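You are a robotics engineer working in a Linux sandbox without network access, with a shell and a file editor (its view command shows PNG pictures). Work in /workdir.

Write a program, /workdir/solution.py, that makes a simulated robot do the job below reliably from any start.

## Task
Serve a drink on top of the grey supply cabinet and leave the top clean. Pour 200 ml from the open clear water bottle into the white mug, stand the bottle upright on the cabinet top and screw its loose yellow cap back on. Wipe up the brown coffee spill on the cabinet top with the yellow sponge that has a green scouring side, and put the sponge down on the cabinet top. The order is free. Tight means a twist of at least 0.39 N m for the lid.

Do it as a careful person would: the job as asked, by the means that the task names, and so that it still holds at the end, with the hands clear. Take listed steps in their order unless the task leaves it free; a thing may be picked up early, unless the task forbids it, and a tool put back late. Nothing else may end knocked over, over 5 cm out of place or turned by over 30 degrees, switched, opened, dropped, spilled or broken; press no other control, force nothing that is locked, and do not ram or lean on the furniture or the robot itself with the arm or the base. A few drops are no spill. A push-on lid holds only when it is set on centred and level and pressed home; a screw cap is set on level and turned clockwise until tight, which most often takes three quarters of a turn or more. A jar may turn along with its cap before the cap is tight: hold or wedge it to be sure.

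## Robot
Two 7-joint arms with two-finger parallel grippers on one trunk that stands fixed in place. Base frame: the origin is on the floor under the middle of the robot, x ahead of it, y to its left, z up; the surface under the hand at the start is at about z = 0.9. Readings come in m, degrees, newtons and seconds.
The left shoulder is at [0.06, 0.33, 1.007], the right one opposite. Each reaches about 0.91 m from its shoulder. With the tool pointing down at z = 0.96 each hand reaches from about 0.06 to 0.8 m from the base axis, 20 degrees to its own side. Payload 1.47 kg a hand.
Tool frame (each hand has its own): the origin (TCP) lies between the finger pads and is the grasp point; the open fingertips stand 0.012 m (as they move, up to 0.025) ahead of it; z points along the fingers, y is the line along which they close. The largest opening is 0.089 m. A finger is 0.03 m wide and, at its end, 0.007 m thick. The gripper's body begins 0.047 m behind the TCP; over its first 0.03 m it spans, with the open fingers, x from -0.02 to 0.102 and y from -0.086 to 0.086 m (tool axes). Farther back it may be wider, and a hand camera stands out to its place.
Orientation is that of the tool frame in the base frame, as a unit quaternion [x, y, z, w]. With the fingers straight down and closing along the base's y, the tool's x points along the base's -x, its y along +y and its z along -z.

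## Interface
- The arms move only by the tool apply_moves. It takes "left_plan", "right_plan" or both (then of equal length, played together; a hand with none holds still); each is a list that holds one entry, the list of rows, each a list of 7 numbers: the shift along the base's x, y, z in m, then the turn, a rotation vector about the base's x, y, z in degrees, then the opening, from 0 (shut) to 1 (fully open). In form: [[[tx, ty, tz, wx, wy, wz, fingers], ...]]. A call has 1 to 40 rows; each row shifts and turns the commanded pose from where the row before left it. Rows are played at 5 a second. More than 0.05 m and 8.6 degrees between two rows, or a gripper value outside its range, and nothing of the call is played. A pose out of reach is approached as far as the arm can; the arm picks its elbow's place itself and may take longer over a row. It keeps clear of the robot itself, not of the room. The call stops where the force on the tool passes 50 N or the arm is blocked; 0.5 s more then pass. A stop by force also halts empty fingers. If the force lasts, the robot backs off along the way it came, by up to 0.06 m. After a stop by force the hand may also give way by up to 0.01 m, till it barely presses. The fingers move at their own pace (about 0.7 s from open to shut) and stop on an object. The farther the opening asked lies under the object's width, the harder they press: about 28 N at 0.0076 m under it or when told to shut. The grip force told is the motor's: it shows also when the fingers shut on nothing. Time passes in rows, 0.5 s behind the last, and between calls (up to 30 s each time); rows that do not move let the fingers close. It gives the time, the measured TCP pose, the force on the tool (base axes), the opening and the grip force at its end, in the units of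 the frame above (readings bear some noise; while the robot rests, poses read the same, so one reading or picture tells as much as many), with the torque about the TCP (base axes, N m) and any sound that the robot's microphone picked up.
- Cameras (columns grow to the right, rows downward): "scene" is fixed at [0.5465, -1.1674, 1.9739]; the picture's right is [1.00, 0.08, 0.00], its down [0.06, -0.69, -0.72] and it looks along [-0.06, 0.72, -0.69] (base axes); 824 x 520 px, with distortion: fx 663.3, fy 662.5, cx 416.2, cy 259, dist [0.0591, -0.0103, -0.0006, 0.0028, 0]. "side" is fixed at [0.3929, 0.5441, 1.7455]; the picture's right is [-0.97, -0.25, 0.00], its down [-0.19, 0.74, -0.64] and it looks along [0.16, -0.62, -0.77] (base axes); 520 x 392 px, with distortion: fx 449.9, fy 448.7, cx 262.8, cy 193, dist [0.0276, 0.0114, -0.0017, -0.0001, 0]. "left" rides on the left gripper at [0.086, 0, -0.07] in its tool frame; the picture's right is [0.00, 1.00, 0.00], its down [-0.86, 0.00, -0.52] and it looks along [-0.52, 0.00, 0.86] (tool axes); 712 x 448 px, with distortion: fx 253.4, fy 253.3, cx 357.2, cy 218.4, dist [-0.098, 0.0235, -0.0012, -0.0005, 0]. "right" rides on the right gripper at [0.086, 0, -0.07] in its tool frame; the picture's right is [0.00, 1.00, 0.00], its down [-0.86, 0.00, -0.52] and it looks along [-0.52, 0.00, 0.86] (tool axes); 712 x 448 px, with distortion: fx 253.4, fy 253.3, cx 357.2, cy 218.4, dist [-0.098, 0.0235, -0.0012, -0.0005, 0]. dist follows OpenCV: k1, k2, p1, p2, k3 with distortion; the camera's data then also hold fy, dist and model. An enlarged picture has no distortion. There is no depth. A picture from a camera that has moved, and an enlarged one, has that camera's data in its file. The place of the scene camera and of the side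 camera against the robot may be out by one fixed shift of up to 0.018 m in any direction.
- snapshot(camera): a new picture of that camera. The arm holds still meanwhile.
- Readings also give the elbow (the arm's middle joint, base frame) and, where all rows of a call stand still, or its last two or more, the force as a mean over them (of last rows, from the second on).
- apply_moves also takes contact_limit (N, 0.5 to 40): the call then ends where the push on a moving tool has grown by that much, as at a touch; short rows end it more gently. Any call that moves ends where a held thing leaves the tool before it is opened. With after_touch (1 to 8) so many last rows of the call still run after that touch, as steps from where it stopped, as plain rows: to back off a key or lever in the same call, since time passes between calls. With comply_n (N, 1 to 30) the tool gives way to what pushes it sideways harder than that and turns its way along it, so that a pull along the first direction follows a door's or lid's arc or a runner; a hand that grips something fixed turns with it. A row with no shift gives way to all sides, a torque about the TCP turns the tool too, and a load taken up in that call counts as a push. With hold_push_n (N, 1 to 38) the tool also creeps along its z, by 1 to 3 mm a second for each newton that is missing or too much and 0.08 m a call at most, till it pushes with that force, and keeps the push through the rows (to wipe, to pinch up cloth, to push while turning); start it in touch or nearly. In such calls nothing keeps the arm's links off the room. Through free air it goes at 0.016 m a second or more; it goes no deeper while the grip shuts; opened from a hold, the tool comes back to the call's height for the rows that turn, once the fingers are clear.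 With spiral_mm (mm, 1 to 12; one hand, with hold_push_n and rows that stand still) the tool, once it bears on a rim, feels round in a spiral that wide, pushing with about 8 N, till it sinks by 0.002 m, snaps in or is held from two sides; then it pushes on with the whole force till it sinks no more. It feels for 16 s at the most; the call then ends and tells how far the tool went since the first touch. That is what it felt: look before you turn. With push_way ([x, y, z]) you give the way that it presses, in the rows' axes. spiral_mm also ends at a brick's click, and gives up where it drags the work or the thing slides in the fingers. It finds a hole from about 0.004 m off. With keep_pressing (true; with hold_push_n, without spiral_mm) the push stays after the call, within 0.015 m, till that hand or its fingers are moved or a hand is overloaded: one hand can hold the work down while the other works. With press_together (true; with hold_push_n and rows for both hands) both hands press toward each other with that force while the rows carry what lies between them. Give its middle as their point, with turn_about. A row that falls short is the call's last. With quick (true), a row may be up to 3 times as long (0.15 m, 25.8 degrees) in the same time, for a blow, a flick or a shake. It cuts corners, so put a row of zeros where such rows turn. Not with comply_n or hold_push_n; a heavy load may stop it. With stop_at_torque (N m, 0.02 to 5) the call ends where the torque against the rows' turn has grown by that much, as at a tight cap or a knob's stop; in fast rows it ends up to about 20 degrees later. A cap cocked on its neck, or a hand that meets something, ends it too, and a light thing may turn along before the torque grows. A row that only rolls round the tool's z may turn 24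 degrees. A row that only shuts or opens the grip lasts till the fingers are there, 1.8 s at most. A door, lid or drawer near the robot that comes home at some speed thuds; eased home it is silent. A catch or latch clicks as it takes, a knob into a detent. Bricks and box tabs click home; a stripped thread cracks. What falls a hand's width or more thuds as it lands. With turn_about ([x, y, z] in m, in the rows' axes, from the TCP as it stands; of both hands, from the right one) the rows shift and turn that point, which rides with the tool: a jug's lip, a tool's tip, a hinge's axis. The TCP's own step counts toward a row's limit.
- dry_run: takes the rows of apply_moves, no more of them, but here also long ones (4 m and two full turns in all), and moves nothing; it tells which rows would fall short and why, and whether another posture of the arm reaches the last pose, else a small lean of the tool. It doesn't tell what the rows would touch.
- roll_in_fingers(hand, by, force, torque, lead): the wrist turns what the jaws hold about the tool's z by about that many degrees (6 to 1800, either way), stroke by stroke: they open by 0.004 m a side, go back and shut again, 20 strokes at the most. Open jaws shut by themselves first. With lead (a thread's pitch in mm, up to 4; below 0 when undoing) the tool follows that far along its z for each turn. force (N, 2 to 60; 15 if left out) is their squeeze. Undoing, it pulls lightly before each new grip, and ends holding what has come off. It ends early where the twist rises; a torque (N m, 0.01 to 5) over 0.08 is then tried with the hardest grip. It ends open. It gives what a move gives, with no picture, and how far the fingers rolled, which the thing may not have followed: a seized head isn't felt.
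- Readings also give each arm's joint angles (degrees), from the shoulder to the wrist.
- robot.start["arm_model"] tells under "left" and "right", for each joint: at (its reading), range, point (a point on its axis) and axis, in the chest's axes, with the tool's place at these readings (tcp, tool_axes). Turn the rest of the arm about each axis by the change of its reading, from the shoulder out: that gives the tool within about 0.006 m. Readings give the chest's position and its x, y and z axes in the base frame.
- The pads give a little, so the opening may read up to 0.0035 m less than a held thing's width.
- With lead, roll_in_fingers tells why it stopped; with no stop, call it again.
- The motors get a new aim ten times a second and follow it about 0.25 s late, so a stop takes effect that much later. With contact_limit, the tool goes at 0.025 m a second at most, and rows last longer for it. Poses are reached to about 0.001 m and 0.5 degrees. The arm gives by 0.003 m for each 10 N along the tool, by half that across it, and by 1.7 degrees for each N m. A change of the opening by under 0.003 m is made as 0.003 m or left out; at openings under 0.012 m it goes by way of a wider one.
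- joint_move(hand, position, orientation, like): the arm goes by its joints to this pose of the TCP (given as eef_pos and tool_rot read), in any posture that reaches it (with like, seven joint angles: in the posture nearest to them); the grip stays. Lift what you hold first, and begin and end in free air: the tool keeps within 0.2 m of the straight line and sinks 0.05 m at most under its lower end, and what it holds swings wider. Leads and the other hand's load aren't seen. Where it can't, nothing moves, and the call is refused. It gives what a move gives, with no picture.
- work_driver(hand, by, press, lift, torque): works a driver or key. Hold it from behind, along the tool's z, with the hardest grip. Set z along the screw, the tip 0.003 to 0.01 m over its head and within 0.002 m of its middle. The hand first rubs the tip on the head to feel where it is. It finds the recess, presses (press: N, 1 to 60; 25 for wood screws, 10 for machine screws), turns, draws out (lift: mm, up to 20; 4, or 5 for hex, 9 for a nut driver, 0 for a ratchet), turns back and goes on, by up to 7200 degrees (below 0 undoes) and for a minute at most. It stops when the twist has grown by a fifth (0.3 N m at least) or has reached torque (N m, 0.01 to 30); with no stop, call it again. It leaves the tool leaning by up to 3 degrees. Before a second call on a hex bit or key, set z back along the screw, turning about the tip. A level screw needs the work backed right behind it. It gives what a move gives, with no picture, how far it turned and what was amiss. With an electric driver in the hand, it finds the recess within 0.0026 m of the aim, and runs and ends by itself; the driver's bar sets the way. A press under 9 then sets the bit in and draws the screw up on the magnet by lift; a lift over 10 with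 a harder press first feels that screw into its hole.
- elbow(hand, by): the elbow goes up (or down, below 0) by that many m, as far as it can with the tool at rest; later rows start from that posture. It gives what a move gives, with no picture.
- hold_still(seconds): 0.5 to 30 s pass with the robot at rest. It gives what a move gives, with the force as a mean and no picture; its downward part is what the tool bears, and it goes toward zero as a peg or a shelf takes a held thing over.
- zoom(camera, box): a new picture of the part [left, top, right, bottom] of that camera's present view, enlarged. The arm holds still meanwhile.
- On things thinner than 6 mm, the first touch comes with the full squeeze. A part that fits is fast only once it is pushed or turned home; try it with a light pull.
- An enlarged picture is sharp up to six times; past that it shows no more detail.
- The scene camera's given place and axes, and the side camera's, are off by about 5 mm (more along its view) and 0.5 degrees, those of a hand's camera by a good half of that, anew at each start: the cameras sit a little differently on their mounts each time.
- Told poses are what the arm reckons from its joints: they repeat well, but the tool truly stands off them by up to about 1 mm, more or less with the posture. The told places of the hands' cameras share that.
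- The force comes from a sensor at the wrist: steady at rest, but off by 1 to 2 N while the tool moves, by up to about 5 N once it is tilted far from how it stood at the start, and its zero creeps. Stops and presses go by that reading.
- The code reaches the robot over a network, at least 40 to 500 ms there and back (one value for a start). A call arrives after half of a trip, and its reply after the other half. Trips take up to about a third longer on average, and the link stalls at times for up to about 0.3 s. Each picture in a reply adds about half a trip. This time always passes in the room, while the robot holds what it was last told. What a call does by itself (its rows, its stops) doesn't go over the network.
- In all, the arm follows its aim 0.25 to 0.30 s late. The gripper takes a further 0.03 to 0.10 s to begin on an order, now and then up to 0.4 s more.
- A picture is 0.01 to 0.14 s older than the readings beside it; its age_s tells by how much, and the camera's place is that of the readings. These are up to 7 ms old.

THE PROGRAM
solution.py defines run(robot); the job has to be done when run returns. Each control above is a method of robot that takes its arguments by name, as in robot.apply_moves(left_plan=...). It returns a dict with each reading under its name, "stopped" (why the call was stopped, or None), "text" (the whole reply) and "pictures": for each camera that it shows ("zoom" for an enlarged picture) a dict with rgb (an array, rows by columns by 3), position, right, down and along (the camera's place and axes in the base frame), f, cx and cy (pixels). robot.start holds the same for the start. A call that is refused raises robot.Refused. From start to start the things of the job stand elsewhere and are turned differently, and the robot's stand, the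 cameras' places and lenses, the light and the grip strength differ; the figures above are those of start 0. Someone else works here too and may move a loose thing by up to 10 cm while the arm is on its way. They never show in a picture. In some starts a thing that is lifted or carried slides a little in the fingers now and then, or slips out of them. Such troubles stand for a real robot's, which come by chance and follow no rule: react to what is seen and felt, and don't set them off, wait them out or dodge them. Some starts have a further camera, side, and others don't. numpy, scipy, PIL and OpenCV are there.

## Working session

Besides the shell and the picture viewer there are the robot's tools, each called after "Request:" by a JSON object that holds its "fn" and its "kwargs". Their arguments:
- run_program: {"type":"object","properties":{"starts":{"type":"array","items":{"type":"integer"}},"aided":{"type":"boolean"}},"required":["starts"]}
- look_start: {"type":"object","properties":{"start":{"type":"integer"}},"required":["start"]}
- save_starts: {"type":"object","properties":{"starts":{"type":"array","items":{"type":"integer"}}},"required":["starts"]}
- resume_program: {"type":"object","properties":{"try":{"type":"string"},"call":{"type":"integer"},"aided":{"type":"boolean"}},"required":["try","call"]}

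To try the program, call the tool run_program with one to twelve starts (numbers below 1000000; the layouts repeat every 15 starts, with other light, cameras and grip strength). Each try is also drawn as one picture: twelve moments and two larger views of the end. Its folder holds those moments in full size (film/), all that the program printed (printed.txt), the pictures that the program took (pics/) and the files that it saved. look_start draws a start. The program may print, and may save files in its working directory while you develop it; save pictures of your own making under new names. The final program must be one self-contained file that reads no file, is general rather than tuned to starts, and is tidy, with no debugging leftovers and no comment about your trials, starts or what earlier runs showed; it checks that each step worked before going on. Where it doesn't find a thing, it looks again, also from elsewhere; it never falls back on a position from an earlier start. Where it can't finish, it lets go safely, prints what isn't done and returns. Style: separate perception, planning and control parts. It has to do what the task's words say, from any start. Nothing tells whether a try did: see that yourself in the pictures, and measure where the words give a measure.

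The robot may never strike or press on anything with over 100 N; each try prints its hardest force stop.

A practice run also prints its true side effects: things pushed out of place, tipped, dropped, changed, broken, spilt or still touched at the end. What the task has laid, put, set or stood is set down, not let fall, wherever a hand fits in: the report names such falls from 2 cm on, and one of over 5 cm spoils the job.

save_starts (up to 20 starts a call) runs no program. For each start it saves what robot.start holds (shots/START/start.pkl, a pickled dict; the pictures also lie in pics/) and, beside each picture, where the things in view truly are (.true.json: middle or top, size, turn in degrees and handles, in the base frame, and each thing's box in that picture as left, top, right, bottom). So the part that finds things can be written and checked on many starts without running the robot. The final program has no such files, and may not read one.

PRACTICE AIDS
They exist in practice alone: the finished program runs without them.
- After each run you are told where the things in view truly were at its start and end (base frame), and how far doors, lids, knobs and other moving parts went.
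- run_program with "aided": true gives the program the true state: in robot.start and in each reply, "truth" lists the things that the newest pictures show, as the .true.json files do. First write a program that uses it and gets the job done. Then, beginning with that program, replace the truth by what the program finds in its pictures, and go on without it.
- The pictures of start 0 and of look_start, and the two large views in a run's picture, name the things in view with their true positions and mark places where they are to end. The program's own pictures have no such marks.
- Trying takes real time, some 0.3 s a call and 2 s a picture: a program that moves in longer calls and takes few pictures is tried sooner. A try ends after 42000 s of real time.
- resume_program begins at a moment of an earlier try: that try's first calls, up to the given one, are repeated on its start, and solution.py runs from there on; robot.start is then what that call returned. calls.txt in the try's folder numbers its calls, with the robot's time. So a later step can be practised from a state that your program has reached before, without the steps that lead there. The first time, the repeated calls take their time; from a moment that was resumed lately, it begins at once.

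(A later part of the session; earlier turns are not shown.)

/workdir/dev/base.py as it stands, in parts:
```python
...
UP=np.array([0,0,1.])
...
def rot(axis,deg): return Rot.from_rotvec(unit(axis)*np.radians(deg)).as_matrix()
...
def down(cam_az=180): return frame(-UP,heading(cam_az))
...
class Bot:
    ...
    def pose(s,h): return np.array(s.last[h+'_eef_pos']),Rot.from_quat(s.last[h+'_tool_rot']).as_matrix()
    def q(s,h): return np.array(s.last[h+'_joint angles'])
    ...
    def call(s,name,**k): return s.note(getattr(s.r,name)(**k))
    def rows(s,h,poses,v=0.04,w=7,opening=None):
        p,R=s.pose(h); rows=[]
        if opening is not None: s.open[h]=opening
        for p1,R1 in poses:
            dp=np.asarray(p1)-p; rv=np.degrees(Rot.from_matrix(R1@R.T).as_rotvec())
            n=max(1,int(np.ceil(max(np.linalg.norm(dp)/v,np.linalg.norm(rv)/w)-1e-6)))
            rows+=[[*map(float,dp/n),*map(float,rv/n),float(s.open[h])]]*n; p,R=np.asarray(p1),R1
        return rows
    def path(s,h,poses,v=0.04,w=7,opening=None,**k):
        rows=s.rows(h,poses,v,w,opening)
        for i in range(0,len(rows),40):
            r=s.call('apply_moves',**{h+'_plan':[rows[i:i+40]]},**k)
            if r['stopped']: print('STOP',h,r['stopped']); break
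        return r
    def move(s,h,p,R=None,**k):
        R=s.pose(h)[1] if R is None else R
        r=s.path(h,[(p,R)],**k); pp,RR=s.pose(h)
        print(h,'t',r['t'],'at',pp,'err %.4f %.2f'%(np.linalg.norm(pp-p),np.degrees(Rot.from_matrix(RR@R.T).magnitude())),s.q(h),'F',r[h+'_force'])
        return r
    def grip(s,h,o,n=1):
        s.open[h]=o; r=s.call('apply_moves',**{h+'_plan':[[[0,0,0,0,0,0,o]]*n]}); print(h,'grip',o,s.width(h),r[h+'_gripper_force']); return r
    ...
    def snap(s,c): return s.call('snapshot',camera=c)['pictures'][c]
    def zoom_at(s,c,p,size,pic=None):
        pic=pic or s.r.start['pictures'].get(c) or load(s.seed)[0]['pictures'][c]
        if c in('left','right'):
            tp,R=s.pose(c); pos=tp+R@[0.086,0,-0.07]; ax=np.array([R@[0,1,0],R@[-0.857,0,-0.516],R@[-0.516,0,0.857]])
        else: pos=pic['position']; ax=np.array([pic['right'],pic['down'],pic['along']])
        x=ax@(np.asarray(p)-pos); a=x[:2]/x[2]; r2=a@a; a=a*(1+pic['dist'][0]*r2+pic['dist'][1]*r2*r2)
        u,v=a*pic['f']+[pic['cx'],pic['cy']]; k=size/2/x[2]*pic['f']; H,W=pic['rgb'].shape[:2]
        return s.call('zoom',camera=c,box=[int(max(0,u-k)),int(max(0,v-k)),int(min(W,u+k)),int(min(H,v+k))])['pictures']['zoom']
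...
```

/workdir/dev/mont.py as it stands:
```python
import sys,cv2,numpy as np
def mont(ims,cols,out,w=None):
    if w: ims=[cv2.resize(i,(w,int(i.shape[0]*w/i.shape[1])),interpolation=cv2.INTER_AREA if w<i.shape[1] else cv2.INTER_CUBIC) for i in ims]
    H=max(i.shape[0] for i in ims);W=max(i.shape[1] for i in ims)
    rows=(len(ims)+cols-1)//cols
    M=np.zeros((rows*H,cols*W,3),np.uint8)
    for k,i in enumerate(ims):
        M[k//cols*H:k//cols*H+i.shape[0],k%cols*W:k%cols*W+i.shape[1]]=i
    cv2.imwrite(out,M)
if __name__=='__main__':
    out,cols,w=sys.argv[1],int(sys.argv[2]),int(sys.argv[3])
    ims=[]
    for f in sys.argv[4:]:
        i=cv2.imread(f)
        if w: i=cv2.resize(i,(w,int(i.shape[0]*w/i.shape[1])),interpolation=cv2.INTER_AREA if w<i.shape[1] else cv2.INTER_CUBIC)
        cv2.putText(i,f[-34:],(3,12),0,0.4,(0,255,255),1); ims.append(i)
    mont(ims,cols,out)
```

Request:
{"fn": "resume_program", "kwargs": {"try": "009_start1", "call": 96, "aided": true}}

```text
start 1: the program ran to its end; ended at 291 s after 49 calls; force stops 0; side effects: water bottle is still touched; sponge was laid on the spill, not wiped over it; picture: runs/010_start1/film.png
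truly, at the start (base frame, m): water bottle middle [0.537, -0.092, 1.006], turned 162.0 degrees; mug middle [0.501, 0.105, 0.947], turned 88.0 degrees; supply cabinet top top [0.523, -0.18, 0.9], turned -90.0 degrees; sponge middle [0.4, 0.11, 0.916]; spray bottle trigger middle [0.62, 0.147, 1.125], turned to -0.0 degrees (shut 0.0, open 20.0); spray bottle middle [0.62, 0.11, 1.035], turned -90.0 degrees; lid middle [0.43, -0.12, 0.906], turned 90.0 degrees
truly, at the end (base frame, m): water bottle middle [0.36, -0.048, 1.007], turned -157.0 degrees; mug middle [0.501, 0.105, 0.947], turned 88.0 degrees; supply cabinet top top [0.523, -0.18, 0.9], turned -90.0 degrees; sponge middle [0.4, 0.11, 0.916]; lid middle [0.361, -0.049, 1.11], turned -119.0 degrees; spray bottle middle [0.62, 0.11, 1.035], turned -90.0 degrees; spray bottle trigger middle [0.62, 0.147, 1.125], turned to -0.0 degrees (shut 0.0, open 20.0); dust cloth middle [0.519, -0.349, 0.903], its own corners [[0.674, -0.508, 0.903], [0.677, -0.205, 0.903], [0.373, -0.197, 0.904], [0.371, -0.499, 0.904]], 100% lying open
truly, parts that move: spray bottle trigger turns from 0 (shut) to 20 (open) degrees: -0 at the start, -0 to -0 on the way, -0 at the end
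right grip 0.9 0.0797 0.1
right t 204.7 at [ 0.3596 -0.0483  1.0225] err 0.0002 0.16 [  30.6   -5.5  -24.3  147.    85.8   90.7 -141.8] F [-1.4, 3.6, -0.7]
right grip 0 0.0527 26.3
left grip 0 0.0313 27.8
[-0.02, -0.06, 0.0] [0.04, 0.04, -0.15]
1 [0.04, -0.09, 0.18] [0.09, 0.07, -0.34] [-0.43, -1.29, -0.17] -115.0 -157.0 20
2 [0.04, -0.05, 0.49] [0.08, 0.06, -0.65] [0.02, -1.27, -0.32] -116.0 -158.0 19
3 [-0.02, 0.0, 0.63] [-0.04, 0.03, -0.78] [0.3, -2.53, -0.03] -116.0 -158.0 17
4 [-0.08, 0.07, 0.54] [0.06, 0.02, -0.69] [0.09, -1.69, -0.11] -116.0 -158.0 16
6 [-0.03, -0.03, 0.61] [-0.01, 0.02, -0.77] [0.13, -2.75, 0.06] -116.0 -158.0 14
8 [0.12, -0.12, 0.66] [0.04, 0.0, -0.85] [1.24, -1.52, -0.11] -116.0 -158.0 12
5 [0.09, -0.01, 0.05] [0.07, -0.03, -0.2] [0.7, -1.06, -0.14] -115.0 -157.0 14
2 [0.14, 0.03, -0.65] [0.12, 0.09, 0.5] [-0.79, -0.44, 0.52] -112.0 -155.0 17
0 [0.01, 0.03, -0.63] [0.23, 0.17, 0.49] [-1.69, -0.68, -0.07] -108.0 -155.0 20
-1 [-0.11, 0.12, -0.63] [0.12, 0.08, 0.49] [-0.73, -1.53, 0.28] -108.0 -155.0 21
-2 [-0.15, 0.04, -0.58] [0.16, 0.16, 0.45] [-1.58, -1.88, 2.23] -107.0 -155.0 22
-3 [-0.18, 0.14, -0.55] [0.23, 0.12, 0.43] [-1.33, -1.45, 2.69] -105.0 -155.0 24
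-4 [-0.05, 0.06, -0.53] [0.18, 0.16, 0.4] [-1.95, -2.13, 3.03] -105.0 -155.0 24
-6 [-0.11, 0.05, -0.45] [0.22, 0.22, 0.29] [-2.22, -1.97, 2.64] -103.0 -155.0 26
-8 [-0.03, 0.14, -0.4] [0.22, 0.16, 0.25] [-1.91, -1.3, 2.89] -101.0 -155.0 28
-12 [-0.19, 0.0, -0.27] [0.19, 0.15, 0.11] [-0.76, -2.53, 2.44] -97.0 -155.0 32
-20 [0.04, 0.22, -0.03] [0.21, 0.15, -0.08] [-1.45, -1.76, 4.83] -88.0 -156.0 41
-30 [-0.06, 0.02, -0.01] [0.14, 0.15, -0.12] [-1.31, -1.73, 4.15] -79.0 -156.0 50
0], [0.0, 1.0, 0.0], [0.0, 0.0, 1.0]]
fingers rolled: 36.0
strokes: 2
stopped: the twist at the wrist rose to the torque asked for -118.0 -156.0
left grip 0 0.0313 27.9
STOP left stopped in row 4 (left hand): the torque grew by the amount asked; the commanded pose is now the measured one
[0.09, -0.03, 0.15] [0.12, 0.02, -0.27] -120.0 -157.0
left grip 0.6 0.0533 0.1
st axes: [[1.0, 0.0, 0.0], [0.0, 1.0, 0.0], [0.0, 0.0, 1.0]]
fingers rolled: 247.0
strokes: 4
stopped: it turns too hard, or the strokes slip, at about 0.89 N m -119.0 -157.0
```

```bash
cd /workdir; cp -r runs/010_start1/pics data/010;  python3 dev/mont.py view/a.png 3 560 $(ls runs/010_start1/pics/*.png | tail -n 3)
```

```text
(no output)
```

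View /workdir/view/a.png

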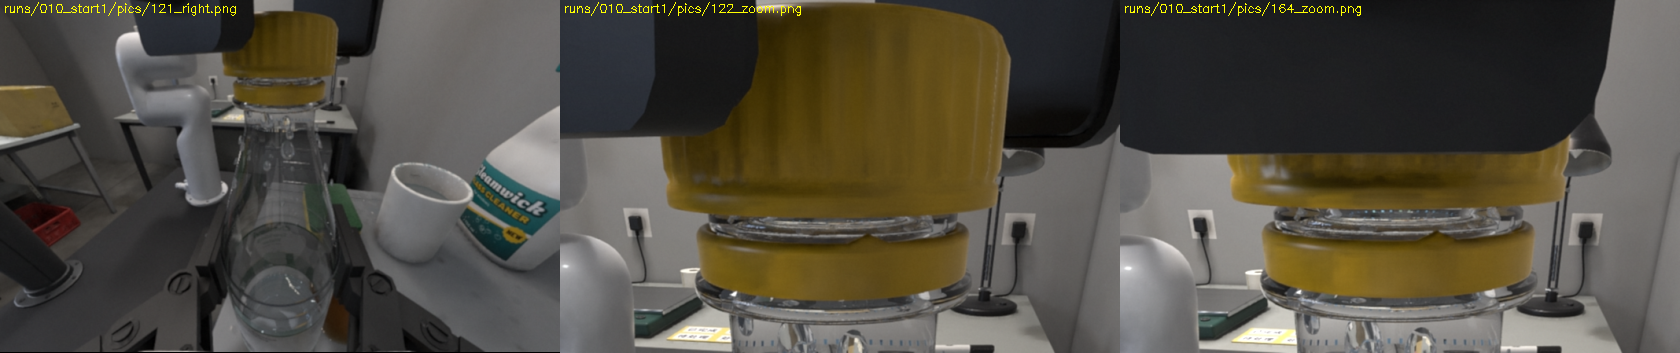

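```bash
cd /workdir
cat > solution.py <<'E'
import sys; sys.path.insert(0,'/workdir/dev')
from base import *
np.set_printoptions(precision=4,suppress=True,linewidth=200)
def run(robot):
    b=Bot(robot); b.seed=1
    b.move('right',[0.33,-0.25,1.25])
    c=np.array(b.truth['sponge']['corners']); print(c); S=c.mean(0); S[2]=0.9
    e=max(c[1]-c[0],c[2]-c[1],key=np.linalg.norm); yaw=np.degrees(np.arctan2(e[1],e[0]))%180+180; print(yaw)
    b.move('left',[0.42,0.06,1.1],down(180)); b.snap('left'); b.zoom_at('left',[0.43,0.03,0.9],0.2)
    b.move('left',S+UP*0.08,down(yaw)); b.move('left',S+UP*0.034,down(yaw),v=0.02)
    for o in(0.65,0.6,0.55,0.5,0.45): b.grip('left',o,2)
    b.move('left',S+UP*0.06); b.snap('left'); print(b.truth['sponge'])
    P=np.array([0.43,0.01,0.9])
    b.move('left',P+[0,0.085,0.06],down(180)); 
    b.move('left',P+[0,0.085,0.015],contact_limit=3); print(b.truth['sponge'])
    z=b.pose('left')[0][2]
    for k in range(3):
        sg=(-1)**k
        b.move('left',[0.43,0.01-sg*0.085,b.pose('left')[0][2]],v=0.015,hold_push_n=6); print(b.truth['sponge'])
        p=b.pose('left')[0]; b.move('left',p+UP*0.06); b.snap('left'); b.zoom_at('scene',P,0.2)
        b.move('left',[p[0],p[1],z])
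    b.move('left',b.pose('left')[0]+UP*0.03)
    b.move('left',S+UP*0.06,down(yaw)); b.move('left',S+UP*0.02,contact_limit=2); b.grip('left',1,2)
    b.move('left',[0.42,0.06,1.1],down(180)); b.snap('left'); b.zoom_at('left',[0.43,0.03,0.9],0.2)
E
```

```text
(no output)
```

Request:
{"fn": "run_program", "kwargs": {"starts": [1], "aided": true}}

```text
start 1: the program ran to its end; ended at 50 s after 37 calls; force stops 0; side effects: mug tipped; mug was pushed out of place; picture: runs/011_start1/film.png
truly, at the start (base frame, m): water bottle middle [0.537, -0.092, 1.006], turned 162.0 degrees; mug middle [0.501, 0.105, 0.947], turned 88.0 degrees; supply cabinet top top [0.523, -0.18, 0.9], turned -90.0 degrees; sponge middle [0.4, 0.11, 0.916]; spray bottle trigger middle [0.62, 0.147, 1.125], turned to -0.0 degrees (shut 0.0, open 20.0); spray bottle middle [0.62, 0.11, 1.035], turned -90.0 degrees; lid middle [0.43, -0.12, 0.906], turned 90.0 degrees
truly, at the end (base frame, m): water bottle middle [0.537, -0.092, 1.006], turned 162.0 degrees; mug middle [0.524, 0.108, 0.931], turned 94.0 degrees; supply cabinet top top [0.523, -0.18, 0.9], turned -90.0 degrees; sponge middle [0.4, 0.109, 0.916]; spray bottle trigger middle [0.62, 0.147, 1.125], turned to -0.0 degrees (shut 0.0, open 20.0); spray bottle middle [0.62, 0.11, 1.035], turned -90.0 degrees; lid middle [0.43, -0.12, 0.906], turned 90.0 degrees; dust cloth middle [0.519, -0.349, 0.903], its own corners [[0.674, -0.508, 0.903], [0.677, -0.205, 0.903], [0.373, -0.197, 0.904], [0.371, -0.499, 0.904]], 100% lying open
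truly, parts that move: spray bottle trigger turns from 0 (shut) to 20 (open) degrees: -0 at the start, -0 to -0 on the way, -0 at the end
, 'centre': [0.429, 0.095, 0.92], 'corners': [[0.387, 0.126, 0.905], [0.385, 0.065, 0.93], [0.471, 0.067, 0.924], [0.471, 0.125, 0.925]], 'top_z': 0.942}
left t 25.6 at [ 0.4304 -0.0742  0.9329] err 0.0065 0.51 [  60.    17.   -14.   101.6    4.3   62.  -135.6] F [-0.3, 3.2, 5.2]
{'name': 'sponge', 'centre': [0.43, -0.073, 0.916], 'corners': [[0.387, -0.042, 0.904], [0.386, -0.103, 0.928], [0.472, -0.104, 0.928], [0.474, -0.043, 0.904]], 'top_z': 0.932}
left t 26.6 at [ 0.4294 -0.0734  0.9899] err 0.0033 0.23 [  59.2   14.5  -13.3   95.3    3.3   70.6 -134.9] F [0.0, 0.1, -0.3]
left t 27.8 at [ 0.4308 -0.0747  0.9405] err 0.0014 0.26 [  58.5   16.6  -12.3  100.8    3.8   63.  -135.3] F [-0.1, -0.2, -0.1]
left t 30.8 at [0.4298 0.0931 0.9332] err 0.0075 0.26 [  49.8   -4.   -16.9  127.1   -1.3   56.4 -146.7] F [-1.2, -2.8, 4.5]
{'name': 'sponge', 'centre': [0.429, 0.092, 0.916], 'corners': [[0.386, 0.123, 0.929], [0.385, 0.062, 0.904], [0.471, 0.06, 0.904], [0.472, 0.122, 0.928]], 'top_z': 0.933}
left t 31.8 at [0.4289 0.0946 0.9903] err 0.0034 0.60 [  49.4   -7.1  -16.   120.5   -2.5   66.4 -145.7] F [0.0, 0.2, -0.3]
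left t 33.0 at [0.4306 0.0931 0.9396] err 0.0009 0.16 [  49.    -4.   -15.9  126.    -1.7   57.9 -146.3] F [-1.2, -0.1, 1.0]
left t 36.0 at [ 0.4308 -0.0748  0.933 ] err 0.0067 0.16 [  54.4   16.8   -7.5  101.3    2.    62.  -134. ] F [0.0, 2.9, 5.4]
{'name': 'sponge', 'centre': [0.43, -0.073, 0.916], 'corners': [[0.387, -0.042, 0.904], [0.387, -0.104, 0.928], [0.473, -0.105, 0.928], [0.474, -0.043, 0.904]], 'top_z': 0.932}
left t 37.0 at [ 0.4302 -0.0747  0.9903] err 0.0028 0.26 [  53.6   14.6   -6.8   94.7    1.5   70.9 -133.7] F [0.1, -0.1, -0.4]
left t 38.2 at [ 0.4309 -0.0754  0.9399] err 0.0009 0.16 [  53.    16.5   -6.1  100.5    1.6   63.1 -133.8] F [-0.2, 0.2, 0.5]
left t 39.0 at [ 0.4309 -0.0751  0.9687] err 0.0012 0.16 [  52.7   15.4   -5.8   97.3    1.4   67.6 -133.7] F [0.1, -0.1, -0.1]
left t 42.6 at [0.3996 0.1092 0.9598] err 0.0009 0.48 [ 48.5 -12.2 -14.7 130.8  -3.5  61.  -44.1] F [-0.1, 0.0, -0.1]
STOP left stopped in row 1 (left hand): the force on the tool changed by as much as was asked; the commanded pose now lies on the row's line, as far along as the tool got
left t 44.5 at [0.4002 0.1096 0.9389] err 0.0189 0.32 [ 48.2 -10.8 -14.6 133.1  -3.3  57.3 -44.5] F [0.0, -0.2, 0.7]
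left grip 1 0.0887 0.1
left t 49.5 at [0.4189 0.0598 1.0994] err 0.0013 0.26 [  55.6   -5.9  -17.4  101.5   -1.8   83.9 -141.5] F [-0.3, 0.1, -0.1]
```

```bash
cd /workdir; ls runs/011_start1 runs/011_start1/pics | tr '\n' ' '; head -24 runs/011_start1/printed.txt | cut -c1-190; cp -r runs/011_start1/pics data/011; python3 dev/mont.py view/a.png 4 480 $(ls runs/011_start1/pics/*.png | tail -n 11)
```

```text
runs/011_start1: calls.txt film film.png pics printed.txt solution.py  runs/011_start1/pics: 000_left.json 000_left.png 000_right.json 000_right.png 000_scene.json 000_scene.png 000_side.json 000_side.png 003_left.json 003_left.png 004_zoom.json 004_zoom.png 015_left.json 015_left.png 022_left.json 022_left.png 023_zoom.json 023_zoom.png 028_left.json 028_left.png 029_zoom.json 029_zoom.png 034_left.json 034_left.png 035_zoom.json 035_zoom.png 044_left.json 044_left.png 045_zoom.json 045_zoom.png right t 1.4 at [ 0.3302 -0.2501  1.25  ] err 0.0002 0.16 [  41.4  -27.2  -14.4   93.    -7.   113.4 -154.2] F [0.4, 0.0, 0.0]
[[0.363 0.149 0.903]
 [0.378 0.061 0.903]
 [0.437 0.071 0.903]
 [0.422 0.159 0.917]]
279.67335543240347
left t 3.0 at [0.42   0.0601 1.1008] err 0.0008 0.00 [  60.    -5.6  -21.7  100.7   -2.1   84.5 -141.4] F [-0.3, 0.2, 0.2]
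left t 6.9 at [0.4005 0.1095 0.9805] err 0.0009 0.46 [ 47.9 -13.4 -13.9 128.5  -3.5  64.1 -44.6] F [-1.1, 0.1, 2.4]
left t 8.1 at [0.3997 0.1103 0.9318] err 0.0022 0.23 [ 47.4 -10.1 -14.  133.4  -3.   56.7 -45. ] F [-0.6, 0.1, 0.0]
left grip 0.65 0.0592 4.1
left grip 0.6 0.0524 6.4
left grip 0.55 0.0508 6.9
left grip 0.5 0.0468 7.7
left grip 0.45 0.0428 8.9
left t 17.1 at [0.3995 0.1105 0.9578] err 0.0023 0.11 [ 51.2 -12.  -17.2 130.7  -4.2  61.3 -43.8] F [0.2, -0.2, 0.2]
{'name': 'sponge', 'centre': [0.399, 0.11, 0.936], 'corners': [[0.361, 0.146, 0.924], [0.376, 0.062, 0.924], [0.438, 0.073, 0.924], [0.423, 0.157, 0.924]], 'top_z': 0.954}
left t 20.8 at [0.4291 0.095  0.9595] err 0.0010 0.38 [  56.2   -5.9  -22.8  124.2   -3.1   61.4 -144.9] F [-0.1, 0.8, -0.1]
STOP left stopped in row 2 (left hand): the force on the tool changed by as much as was asked; the commanded pose now lies on the row's line, as far along as the tool got
left t 22.6 at [0.4302 0.0945 0.9393] err 0.0243 0.16 [  55.8   -4.4  -22.7  126.2   -2.5   57.9 -145.4] F [-0.8, 0.4, 1.5]
{'name': 'sponge', 'centre': [0.429, 0.095, 0.92], 'corners': [[0.387, 0.126, 0.905], [0.385, 0.065, 0.93], [0.471, 0.067, 0.924], [0.471, 0.125, 0.925]], 'top_z': 0.942}
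left t 25.6 at [ 0.4304 -0.0742  0.9329] err 0.0065 0.51 [  60.    17.   -14.   101.6    4.3   62.  -135.6] F [-0.3, 3.2, 5.2]
{'name': 'sponge', 'centre': [0.43, -0.073, 0.916], 'corners': [[0.387, -0.042, 0.904], [0.386, -0.103, 0.928], [0.472, -0.104, 0.928], [0.474, -0.043, 0.904]], 'top_z': 0.932}
left t 26.6 at [ 0.4294 -0.0734  0.9899] err 0.0033 0.23 [  59.2   14.5  -13.3   95.3    3.3   70.6 -134.9] F [0.0, 0.1, -0.3]
left t 27.8 at [ 0.4308 -0.0747  0.9405] err 0.0014 0.26 [  58.5   16.6  -12.3  100.8    3.8   63.  -135.3] F [-0.1, -0.2, -0.1]
```

View /workdir/view/a.png

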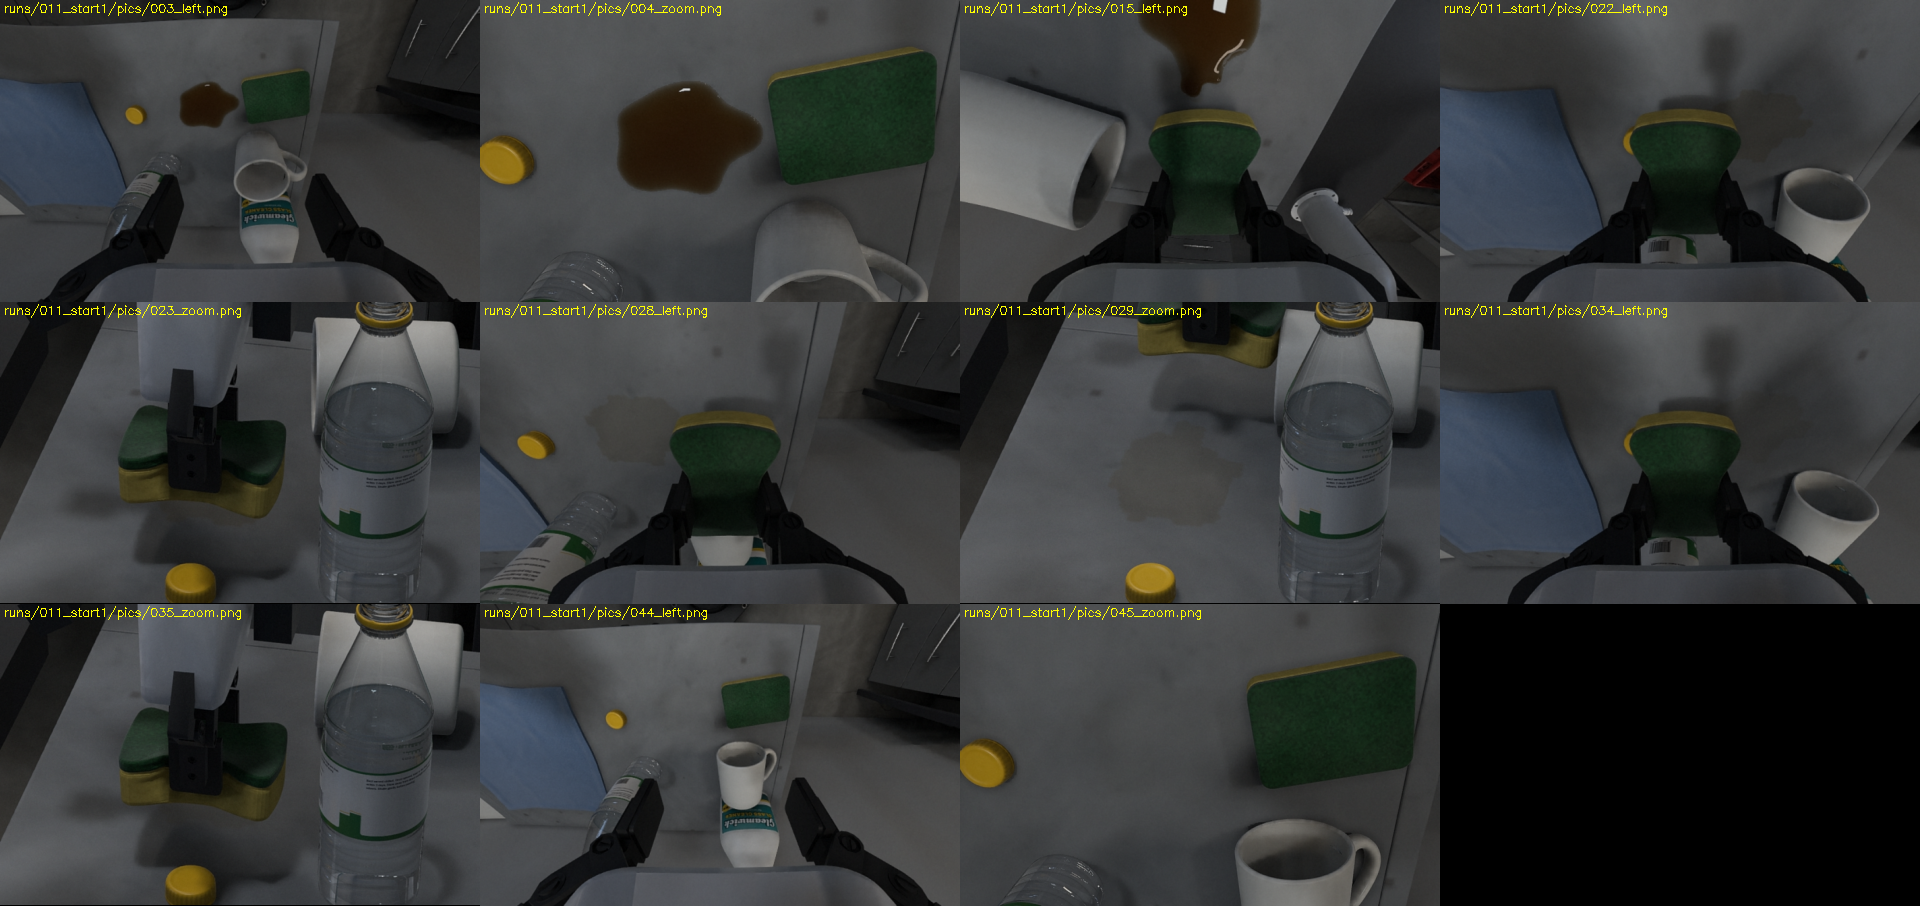

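```bash
cd /workdir
cat > solution.py <<'E'
import sys; sys.path.insert(0,'/workdir/dev')
from base import *
np.set_printoptions(precision=3,suppress=True,linewidth=200)
def both(b,L,R):
    a=b.rows('left',[L]); c=b.rows('right',[R]); n=max(len(a),len(c))
    f=lambda r:[[*(np.array(r[0][:6])*len(r)/n),r[0][6]]]*n
    r=b.call('apply_moves',left_plan=[f(a)],right_plan=[f(c)])
    for h,t in(('left',L),('right',R)):
        e=np.linalg.norm(b.pose(h)[0]-t[0])
        if e>0.003 or r['stopped']: print(h,e,r['stopped'],b.q(h))
def run(robot):
    b=Bot(robot)
    R=rot([0,1,0],-17)@down(180)
    both(b,([0.38,0.23,1.29],R),([0.38,-0.21,1.29],R)); b.snap('left'); b.snap('right')
    R=rot([0,1,0],-8)@down(180)
    both(b,([0.30,0.30,1.29],down(190)),([0.44,-0.06,1.26],R)); b.snap('right')
    both(b,([0.45,0.07,1.26],R),([0.30,-0.27,1.29],down(170))); b.snap('left')
E
```

```text
(no output)
```

Request:
{"fn": "run_program", "kwargs": {"starts": [0,1,2,3,4,5,6,7], "aided": true}}

```text
start 0: the program ran to its end; ended at 9 s after 7 calls; force stops 0; side effects: sponge was laid on the spill, not wiped over it; picture: runs/012_start0/film.png
truly, at the start (base frame, m): water bottle middle [0.696, -0.046, 1.006], turned 36.0 degrees; mug middle [0.527, 0.111, 0.947], turned 98.0 degrees; supply cabinet top top [0.523, -0.18, 0.9], turned -90.0 degrees; sponge middle [0.397, 0.094, 0.916]; spray bottle trigger middle [0.62, 0.147, 1.125], turned to -0.0 degrees (shut 0.0, open 20.0); lid middle [0.43, -0.12, 0.906], turned 90.0 degrees; spray bottle middle [0.62, 0.11, 1.035], turned -90.0 degrees; dust cloth middle [0.519, -0.349, 0.903], its own corners [[0.674, -0.508, 0.903], [0.677, -0.205, 0.903], [0.373, -0.197, 0.904], [0.371, -0.499,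 0.904]], 100% lying open
truly, at the end (base frame, m): water bottle middle [0.696, -0.046, 1.006], turned 36.0 degrees; mug middle [0.527, 0.111, 0.947], turned 98.0 degrees; supply cabinet top top [0.523, -0.18, 0.9], turned -90.0 degrees; sponge middle [0.397, 0.094, 0.916]; spray bottle trigger middle [0.62, 0.147, 1.125], turned to -0.0 degrees (shut 0.0, open 20.0); spray bottle middle [0.62, 0.11, 1.035], turned -90.0 degrees; lid middle [0.43, -0.12, 0.906], turned 90.0 degrees
truly, parts that move: spray bottle trigger turns from 0 (shut) to 20 (open) degrees: -0 at the start, -0 to -0 on the way, -0 at the end

start 1: the program ran to its end; ended at 7 s after 7 calls; force stops 0; side effects: sponge was laid on the spill, not wiped over it; picture: runs/012_start1/film.png
truly, at the start (base frame, m): water bottle middle [0.537, -0.092, 1.006], turned 162.0 degrees; mug middle [0.501, 0.105, 0.947], turned 88.0 degrees; supply cabinet top top [0.523, -0.18, 0.9], turned -90.0 degrees; sponge middle [0.4, 0.11, 0.916]; spray bottle trigger middle [0.62, 0.147, 1.125], turned to -0.0 degrees (shut 0.0, open 20.0); spray bottle middle [0.62, 0.11, 1.035], turned -90.0 degrees; lid middle [0.43, -0.12, 0.906], turned 90.0 degrees
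truly, at the end (base frame, m): water bottle middle [0.537, -0.092, 1.006], turned 162.0 degrees; mug middle [0.501, 0.105, 0.947], turned 88.0 degrees; supply cabinet top top [0.523, -0.18, 0.9], turned -90.0 degrees; sponge middle [0.4, 0.11, 0.916]; spray bottle trigger middle [0.62, 0.147, 1.125], turned to -0.0 degrees (shut 0.0, open 20.0); spray bottle middle [0.62, 0.11, 1.035], turned -90.0 degrees; lid middle [0.43, -0.12, 0.906], turned 90.0 degrees
truly, parts that move: spray bottle trigger turns from 0 (shut) to 20 (open) degrees: -0 at the start, -0 to -0 on the way, -0 at the end

start 2: the program ran to its end; ended at 7 s after 7 calls; force stops 0; side effects: sponge was laid on the spill, not wiped over it; picture: runs/012_start2/film.png
truly, at the start (base frame, m): water bottle middle [0.691, -0.049, 1.006], turned 106.0 degrees; mug middle [0.576, -0.058, 0.947], turned 93.0 degrees; supply cabinet top top [0.523, -0.18, 0.9], turned -90.0 degrees; sponge middle [0.388, 0.1, 0.916]; spray bottle trigger middle [0.62, 0.147, 1.125], turned to -0.0 degrees (shut 0.0, open 20.0); lid middle [0.43, -0.12, 0.906], turned 90.0 degrees; spray bottle middle [0.62, 0.11, 1.035], turned -90.0 degrees; dust cloth middle [0.519, -0.349, 0.903], its own corners [[0.675, -0.507, 0.903], [0.677, -0.205, 0.903], [0.373, -0.197, 0.904], [0.371, -0.499, 0.904]], 100% lying open
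truly, at the end (base frame, m): water bottle middle [0.691, -0.049, 1.006], turned 106.0 degrees; mug middle [0.576, -0.058, 0.947], turned 93.0 degrees; supply cabinet top top [0.523, -0.18, 0.9], turned -90.0 degrees; sponge middle [0.388, 0.1, 0.916]; spray bottle trigger middle [0.62, 0.147, 1.125], turned to -0.0 degrees (shut 0.0, open 20.0); spray bottle middle [0.62, 0.11, 1.035], turned -90.0 degrees; lid middle [0.43, -0.12, 0.906], turned 90.0 degrees
truly, parts that move: spray bottle trigger turns from 0 (shut) to 20 (open) degrees: -0 at the start, -0 to -0 on the way, -0 at the end

start 3: the program ran to its end; ended at 10 s after 7 calls; force stops 0; side effects: sponge was laid on the spill, not wiped over it; picture: runs/012_start3/film.png
truly, at the start (base frame, m): water bottle middle [0.559, -0.098, 1.006], turned -87.0 degrees; mug middle [0.711, -0.028, 0.947], turned 79.0 degrees; supply cabinet top top [0.573, -0.18, 0.9], turned -90.0 degrees; sponge middle [0.449, 0.095, 0.916]; spray bottle trigger middle [0.67, 0.147, 1.125], turned to -0.0 degrees (shut 0.0, open 20.0); lid middle [0.48, -0.12, 0.906], turned 90.0 degrees
truly, at the end (base frame, m): water bottle middle [0.559, -0.098, 1.006], turned -87.0 degrees; mug middle [0.711, -0.028, 0.947], turned 79.0 degrees; supply cabinet top top [0.573, -0.18, 0.9], turned -90.0 degrees; sponge middle [0.449, 0.095, 0.916]; spray bottle trigger middle [0.67, 0.147, 1.125], turned to -0.0 degrees (shut 0.0, open 20.0); spray bottle middle [0.67, 0.11, 1.035], turned -90.0 degrees; lid middle [0.48, -0.12, 0.906], turned 90.0 degrees
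truly, parts that move: spray bottle trigger turns from 0 (shut) to 20 (open) degrees: -0 at the start, -0 to -0 on the way, -0 at the end

start 4: the program ran to its end; ended at 7 s after 7 calls; force stops 0; side effects: sponge was laid on the spill, not wiped over it; picture: runs/012_start4/film.png
truly, at the start (base frame, m): water bottle middle [0.556, -0.09, 1.006], turned -102.0 degrees; mug middle [0.737, -0.064, 0.947], turned 7.0 degrees; supply cabinet top top [0.573, -0.18, 0.9], turned -90.0 degrees; sponge middle [0.449, 0.124, 0.916]; spray bottle trigger middle [0.67, 0.147, 1.125], turned to -0.0 degrees (shut 0.0, open 20.0); spray bottle middle [0.67, 0.11, 1.035], turned -90.0 degrees; lid middle [0.48, -0.12, 0.906], turned 90.0 degrees
truly, at the end (base frame, m): water bottle middle [0.556, -0.09, 1.006], turned -102.0 degrees; mug middle [0.737, -0.064, 0.947], turned 7.0 degrees; supply cabinet top top [0.573, -0.18, 0.9], turned -90.0 degrees; sponge middle [0.449, 0.124, 0.916]; spray bottle trigger middle [0.67, 0.147, 1.125], turned to -0.0 degrees (shut 0.0, open 20.0); spray bottle middle [0.67, 0.11, 1.035], turned -90.0 degrees; lid middle [0.48, -0.12, 0.906], turned 90.0 degrees
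truly, parts that move: spray bottle trigger turns from 0 (shut) to 20 (open) degrees: -0 at the start, -0 to -0 on the way, -0 at the end

start 5: the program ran to its end; ended at 8 s after 7 calls; force stops 0; side effects: sponge was laid on the spill, not wiped over it; picture: runs/012_start5/film.png
truly, at the start (base frame, m): water bottle middle [0.555, -0.19, 1.006], turned 52.0 degrees; mug middle [0.53, -0.012, 0.947], turned 90.0 degrees; supply cabinet top top [0.523, -0.23, 0.9], turned -90.0 degrees; sponge middle [0.381, 0.065, 0.916]; spray bottle trigger middle [0.62, 0.097, 1.125], turned to -0.0 degrees (shut 0.0, open 20.0); spray bottle middle [0.62, 0.06, 1.035], turned -90.0 degrees; lid middle [0.43, -0.17, 0.906], turned 90.0 degrees
truly, at the end (base frame, m): water bottle middle [0.555, -0.19, 1.006], turned 52.0 degrees; mug middle [0.53, -0.012, 0.947], turned 90.0 degrees; supply cabinet top top [0.523, -0.23, 0.9], turned -90.0 degrees; sponge middle [0.381, 0.065, 0.916]; spray bottle trigger middle [0.62, 0.097, 1.125], turned to -0.0 degrees (shut 0.0, open 20.0); spray bottle middle [0.62, 0.06, 1.035], turned -90.0 degrees; lid middle [0.43, -0.17, 0.906], turned 90.0 degrees
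truly, parts that move: spray bottle trigger turns from 0 (shut) to 20 (open) degrees: -0 at the start, -0 to -0 on the way, -0 at the end

start 6: the program ran to its end; ended at 8 s after 7 calls; force stops 0; side effects: sponge was laid on the spill, not wiped over it; picture: runs/012_start6/film.png
truly, at the start (base frame, m): water bottle middle [0.513, -0.129, 1.006], turned 38.0 degrees; mug middle [0.682, -0.044, 0.947], turned -95.0 degrees; supply cabinet top top [0.523, -0.18, 0.9], turned -90.0 degrees; sponge middle [0.4, 0.11, 0.916]; spray bottle trigger middle [0.62, 0.147, 1.125], turned to -0.0 degrees (shut 0.0, open 20.0); spray bottle middle [0.62, 0.11, 1.035], turned -90.0 degrees; lid middle [0.43, -0.12, 0.906], turned 90.0 degrees
truly, at the end (base frame, m): water bottle middle [0.513, -0.129, 1.006], turned 38.0 degrees; mug middle [0.682, -0.044, 0.947], turned -95.0 degrees; supply cabinet top top [0.523, -0.18, 0.9], turned -90.0 degrees; sponge middle [0.4, 0.11, 0.916]; spray bottle trigger middle [0.62, 0.147, 1.125], turned to -0.0 degrees (shut 0.0, open 20.0); spray bottle middle [0.62, 0.11, 1.035], turned -90.0 degrees; lid middle [0.43, -0.12, 0.906], turned 90.0 degrees
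truly, parts that move: spray bottle trigger turns from 0 (shut) to 20 (open) degrees: -0 at the start, -0 to -0 on the way, -0 at the end

start 7: the program ran to its end; ended at 8 s after 7 calls; force stops 0; side effects: sponge was laid on the spill, not wiped over it; picture: runs/012_start7/film.png
truly, at the start (base frame, m): water bottle middle [0.677, -0.079, 1.006], turned -11.0 degrees; mug middle [0.56, -0.03, 0.947], turned -57.0 degrees; supply cabinet top top [0.523, -0.18, 0.9], turned -90.0 degrees; sponge middle [0.406, 0.1, 0.916]; spray bottle trigger middle [0.62, 0.147, 1.125], turned to -0.0 degrees (shut 0.0, open 20.0); lid middle [0.43, -0.12, 0.906], turned 90.0 degrees; spray bottle middle [0.62, 0.11, 1.035], turned -90.0 degrees; dust cloth middle [0.519, -0.349, 0.903], its own corners [[0.675, -0.507, 0.903], [0.677, -0.205, 0.903], [0.373, -0.197, 0.904], [0.371, -0.499, 0.904]], 100% lying open
truly, at the end (base frame, m): water bottle middle [0.677, -0.079, 1.006], turned -11.0 degrees; mug middle [0.56, -0.03, 0.947], turned -57.0 degrees; supply cabinet top top [0.523, -0.18, 0.9], turned -90.0 degrees; sponge middle [0.406, 0.1, 0.916]; spray bottle trigger middle [0.62, 0.147, 1.125], turned to -0.0 degrees (shut 0.0, open 20.0); spray bottle middle [0.62, 0.11, 1.035], turned -90.0 degrees; lid middle [0.43, -0.12, 0.906], turned 90.0 degrees
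truly, parts that move: spray bottle trigger turns from 0 (shut) to 20 (open) degrees: -0 at the start, -0 to -0 on the way, -0 at the end
```

Request:
{"fn": "run_program", "kwargs": {"starts": [8,9,10,11,12,13,14], "aided": true}}

```text
start 8: the program ran to its end; ended at 11 s after 7 calls; force stops 0; side effects: sponge was laid on the spill, not wiped over it; picture: runs/013_start8/film.png
truly, at the start (base frame, m): water bottle middle [0.333, -0.136, 1.006], turned -175.0 degrees; mug middle [0.68, -0.098, 0.947], turned -85.0 degrees; supply cabinet top top [0.523, -0.23, 0.9], turned -90.0 degrees; sponge middle [0.394, 0.064, 0.916]; spray bottle trigger middle [0.62, 0.097, 1.125], turned to -0.0 degrees (shut 0.0, open 20.0); spray bottle middle [0.62, 0.06, 1.035], turned -90.0 degrees; lid middle [0.43, -0.17, 0.906], turned 90.0 degrees
truly, at the end (base frame, m): water bottle middle [0.333, -0.136, 1.006], turned -175.0 degrees; mug middle [0.68, -0.098, 0.947], turned -85.0 degrees; supply cabinet top top [0.523, -0.23, 0.9], turned -90.0 degrees; sponge middle [0.394, 0.064, 0.916]; spray bottle trigger middle [0.62, 0.097, 1.125], turned to -0.0 degrees (shut 0.0, open 20.0); spray bottle middle [0.62, 0.06, 1.035], turned -90.0 degrees; lid middle [0.43, -0.17, 0.906], turned 90.0 degrees
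truly, parts that move: spray bottle trigger turns from 0 (shut) to 20 (open) degrees: -0 at the start, -0 to -0 on the way, -0 at the end

start 9: the program ran to its end; ended at 7 s after 7 calls; force stops 0; side effects: sponge was laid on the spill, not wiped over it; picture: runs/013_start9/film.png
truly, at the start (base frame, m): water bottle middle [0.634, -0.135, 1.006], turned -112.0 degrees; mug middle [0.58, 0.038, 0.947], turned 90.0 degrees; supply cabinet top top [0.573, -0.18, 0.9], turned -90.0 degrees; sponge middle [0.45, 0.11, 0.916]; spray bottle trigger middle [0.67, 0.147, 1.125], turned to -0.0 degrees (shut 0.0, open 20.0); spray bottle middle [0.67, 0.11, 1.035], turned -90.0 degrees; lid middle [0.48, -0.12, 0.906], turned 90.0 degrees
truly, at the end (base frame, m): water bottle middle [0.634, -0.135, 1.006], turned -112.0 degrees; mug middle [0.58, 0.038, 0.947], turned 90.0 degrees; supply cabinet top top [0.573, -0.18, 0.9], turned -90.0 degrees; sponge middle [0.45, 0.11, 0.916]; spray bottle trigger middle [0.67, 0.147, 1.125], turned to -0.0 degrees (shut 0.0, open 20.0); spray bottle middle [0.67, 0.11, 1.035], turned -90.0 degrees; lid middle [0.48, -0.12, 0.906], turned 90.0 degrees
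truly, parts that move: spray bottle trigger turns from 0 (shut) to 20 (open) degrees: -0 at the start, -0 to -0 on the way, -0 at the end

start 10: the program ran to its end; ended at 8 s after 7 calls; force stops 0; side effects: sponge was laid on the spill, not wiped over it; picture: runs/013_start10/film.png
truly, at the start (base frame, m): water bottle middle [0.698, -0.164, 1.006], turned -178.0 degrees; mug middle [0.52, 0.087, 0.947], turned 92.0 degrees; supply cabinet top top [0.523, -0.23, 0.9], turned -90.0 degrees; sponge middle [0.4, 0.06, 0.916]; spray bottle trigger middle [0.62, 0.097, 1.125], turned to -0.0 degrees (shut 0.0, open 20.0); spray bottle middle [0.62, 0.06, 1.035], turned -90.0 degrees; lid middle [0.43, -0.17, 0.906], turned 90.0 degrees
truly, at the end (base frame, m): water bottle middle [0.698, -0.164, 1.006], turned -178.0 degrees; mug middle [0.52, 0.087, 0.947], turned 92.0 degrees; supply cabinet top top [0.523, -0.23, 0.9], turned -90.0 degrees; sponge middle [0.4, 0.06, 0.916]; spray bottle trigger middle [0.62, 0.097, 1.125], turned to -0.0 degrees (shut 0.0, open 20.0); spray bottle middle [0.62, 0.06, 1.035], turned -90.0 degrees; lid middle [0.43, -0.17, 0.906], turned 90.0 degrees
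truly, parts that move: spray bottle trigger turns from 0 (shut) to 20 (open) degrees: -0 at the start, -0 to -0 on the way, -0 at the end

start 11: the program ran to its end; ended at 8 s after 7 calls; force stops 0; side effects: sponge was laid on the spill, not wiped over it; picture: runs/013_start11/film.png
truly, at the start (base frame, m): water bottle middle [0.503, -0.09, 1.006], turned 70.0 degrees; mug middle [0.6, 0.035, 0.947], turned 161.0 degrees; supply cabinet top top [0.523, -0.13, 0.9], turned -90.0 degrees; sponge middle [0.4, 0.16, 0.916]; spray bottle trigger middle [0.62, 0.197, 1.125], turned to -0.0 degrees (shut 0.0, open 20.0); lid middle [0.43, -0.07, 0.906], turned 90.0 degrees; spray bottle middle [0.62, 0.16, 1.035], turned -90.0 degrees; dust cloth middle [0.519, -0.299, 0.903], its own corners [[0.675, -0.457, 0.903], [0.677, -0.155, 0.903], [0.373, -0.147, 0.904], [0.371, -0.449, 0.904]], 100% lying open
truly, at the end (base frame, m): water bottle middle [0.503, -0.09, 1.006], turned 70.0 degrees; mug middle [0.6, 0.035, 0.947], turned 161.0 degrees; supply cabinet top top [0.523, -0.13, 0.9], turned -90.0 degrees; sponge middle [0.4, 0.16, 0.916]; spray bottle trigger middle [0.62, 0.197, 1.125], turned to -0.0 degrees (shut 0.0, open 20.0); spray bottle middle [0.62, 0.16, 1.035], turned -90.0 degrees; lid middle [0.43, -0.07, 0.906], turned 90.0 degrees; dust cloth middle [0.519, -0.299, 0.903], its own corners [[0.675, -0.457, 0.903], [0.677, -0.155, 0.903], [0.373, -0.147, 0.904], [0.371, -0.449, 0.904]], 100% lying open
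truly, parts that move: spray bottle trigger turns from 0 (shut) to 20 (open) degrees: -0 at the start, -0 to -0 on the way, -0 at the end

start 12: the program ran to its end; ended at 11 s after 7 calls; force stops 0; side effects: sponge was laid on the spill, not wiped over it; picture: runs/013_start12/film.png
truly, at the start (base frame, m): water bottle middle [0.345, -0.142, 1.006], turned -7.0 degrees; mug middle [0.53, 0.038, 0.947], turned 90.0 degrees; supply cabinet top top [0.523, -0.18, 0.9], turned -90.0 degrees; sponge middle [0.393, 0.111, 0.916]; spray bottle trigger middle [0.62, 0.147, 1.125], turned to -0.0 degrees (shut 0.0, open 20.0); spray bottle middle [0.62, 0.11, 1.035], turned -90.0 degrees; lid middle [0.43, -0.12, 0.906], turned 90.0 degrees
truly, at the end (base frame, m): water bottle middle [0.345, -0.142, 1.006], turned -7.0 degrees; mug middle [0.53, 0.038, 0.947], turned 90.0 degrees; supply cabinet top top [0.523, -0.18, 0.9], turned -90.0 degrees; sponge middle [0.393, 0.111, 0.916]; spray bottle trigger middle [0.62, 0.147, 1.125], turned to -0.0 degrees (shut 0.0, open 20.0); spray bottle middle [0.62, 0.11, 1.035], turned -90.0 degrees; lid middle [0.43, -0.12, 0.906], turned 90.0 degrees
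truly, parts that move: spray bottle trigger turns from 0 (shut) to 20 (open) degrees: -0 at the start, -0 to -0 on the way, -0 at the end

start 13: the program ran to its end; ended at 11 s after 7 calls; force stops 0; side effects: sponge was laid on the spill, not wiped over it; picture: runs/013_start13/film.png
truly, at the start (base frame, m): water bottle middle [0.556, -0.106, 1.006], turned -115.0 degrees; mug middle [0.53, 0.038, 0.947], turned 90.0 degrees; supply cabinet top top [0.523, -0.18, 0.9], turned -90.0 degrees; sponge middle [0.412, 0.122, 0.916]; spray bottle trigger middle [0.62, 0.147, 1.125], turned to -0.0 degrees (shut 0.0, open 20.0); lid middle [0.43, -0.12, 0.906], turned 90.0 degrees; spray bottle middle [0.62, 0.11, 1.035], turned -90.0 degrees; dust cloth middle [0.519, -0.349, 0.903], its own corners [[0.674, -0.508, 0.903], [0.677, -0.205, 0.903], [0.373, -0.197, 0.904], [0.371, -0.499, 0.904]], 100% lying open
truly, at the end (base frame, m): water bottle middle [0.556, -0.106, 1.006], turned -115.0 degrees; mug middle [0.53, 0.038, 0.947], turned 90.0 degrees; supply cabinet top top [0.523, -0.18, 0.9], turned -90.0 degrees; sponge middle [0.412, 0.122, 0.916]; spray bottle trigger middle [0.62, 0.147, 1.125], turned to -0.0 degrees (shut 0.0, open 20.0); spray bottle middle [0.62, 0.11, 1.035], turned -90.0 degrees; lid middle [0.43, -0.12, 0.906], turned 90.0 degrees
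truly, parts that move: spray bottle trigger turns from 0 (shut) to 20 (open) degrees: -0 at the start, -0 to -0 on the way, -0 at the end

start 14: the program ran to its end; ended at 11 s after 7 calls; force stops 0; side effects: sponge was laid on the spill, not wiped over it; picture: runs/013_start14/film.png
truly, at the start (base frame, m): water bottle middle [0.355, -0.086, 1.006], turned 91.0 degrees; mug middle [0.53, 0.038, 0.947], turned 90.0 degrees; supply cabinet top top [0.523, -0.18, 0.9], turned -90.0 degrees; sponge middle [0.4, 0.11, 0.916]; spray bottle trigger middle [0.62, 0.147, 1.125], turned to -0.0 degrees (shut 0.0, open 20.0); spray bottle middle [0.62, 0.11, 1.035], turned -90.0 degrees; lid middle [0.43, -0.12, 0.906], turned 90.0 degrees
truly, at the end (base frame, m): water bottle middle [0.355, -0.086, 1.006], turned 91.0 degrees; mug middle [0.53, 0.038, 0.947], turned 90.0 degrees; supply cabinet top top [0.523, -0.18, 0.9], turned -90.0 degrees; sponge middle [0.4, 0.11, 0.916]; spray bottle trigger middle [0.62, 0.147, 1.125], turned to -0.0 degrees (shut 0.0, open 20.0); spray bottle middle [0.62, 0.11, 1.035], turned -90.0 degrees; lid middle [0.43, -0.12, 0.906], turned 90.0 degrees
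truly, parts that move: spray bottle trigger turns from 0 (shut) to 20 (open) degrees: -0 at the start, -0 to -0 on the way, -0 at the end
```

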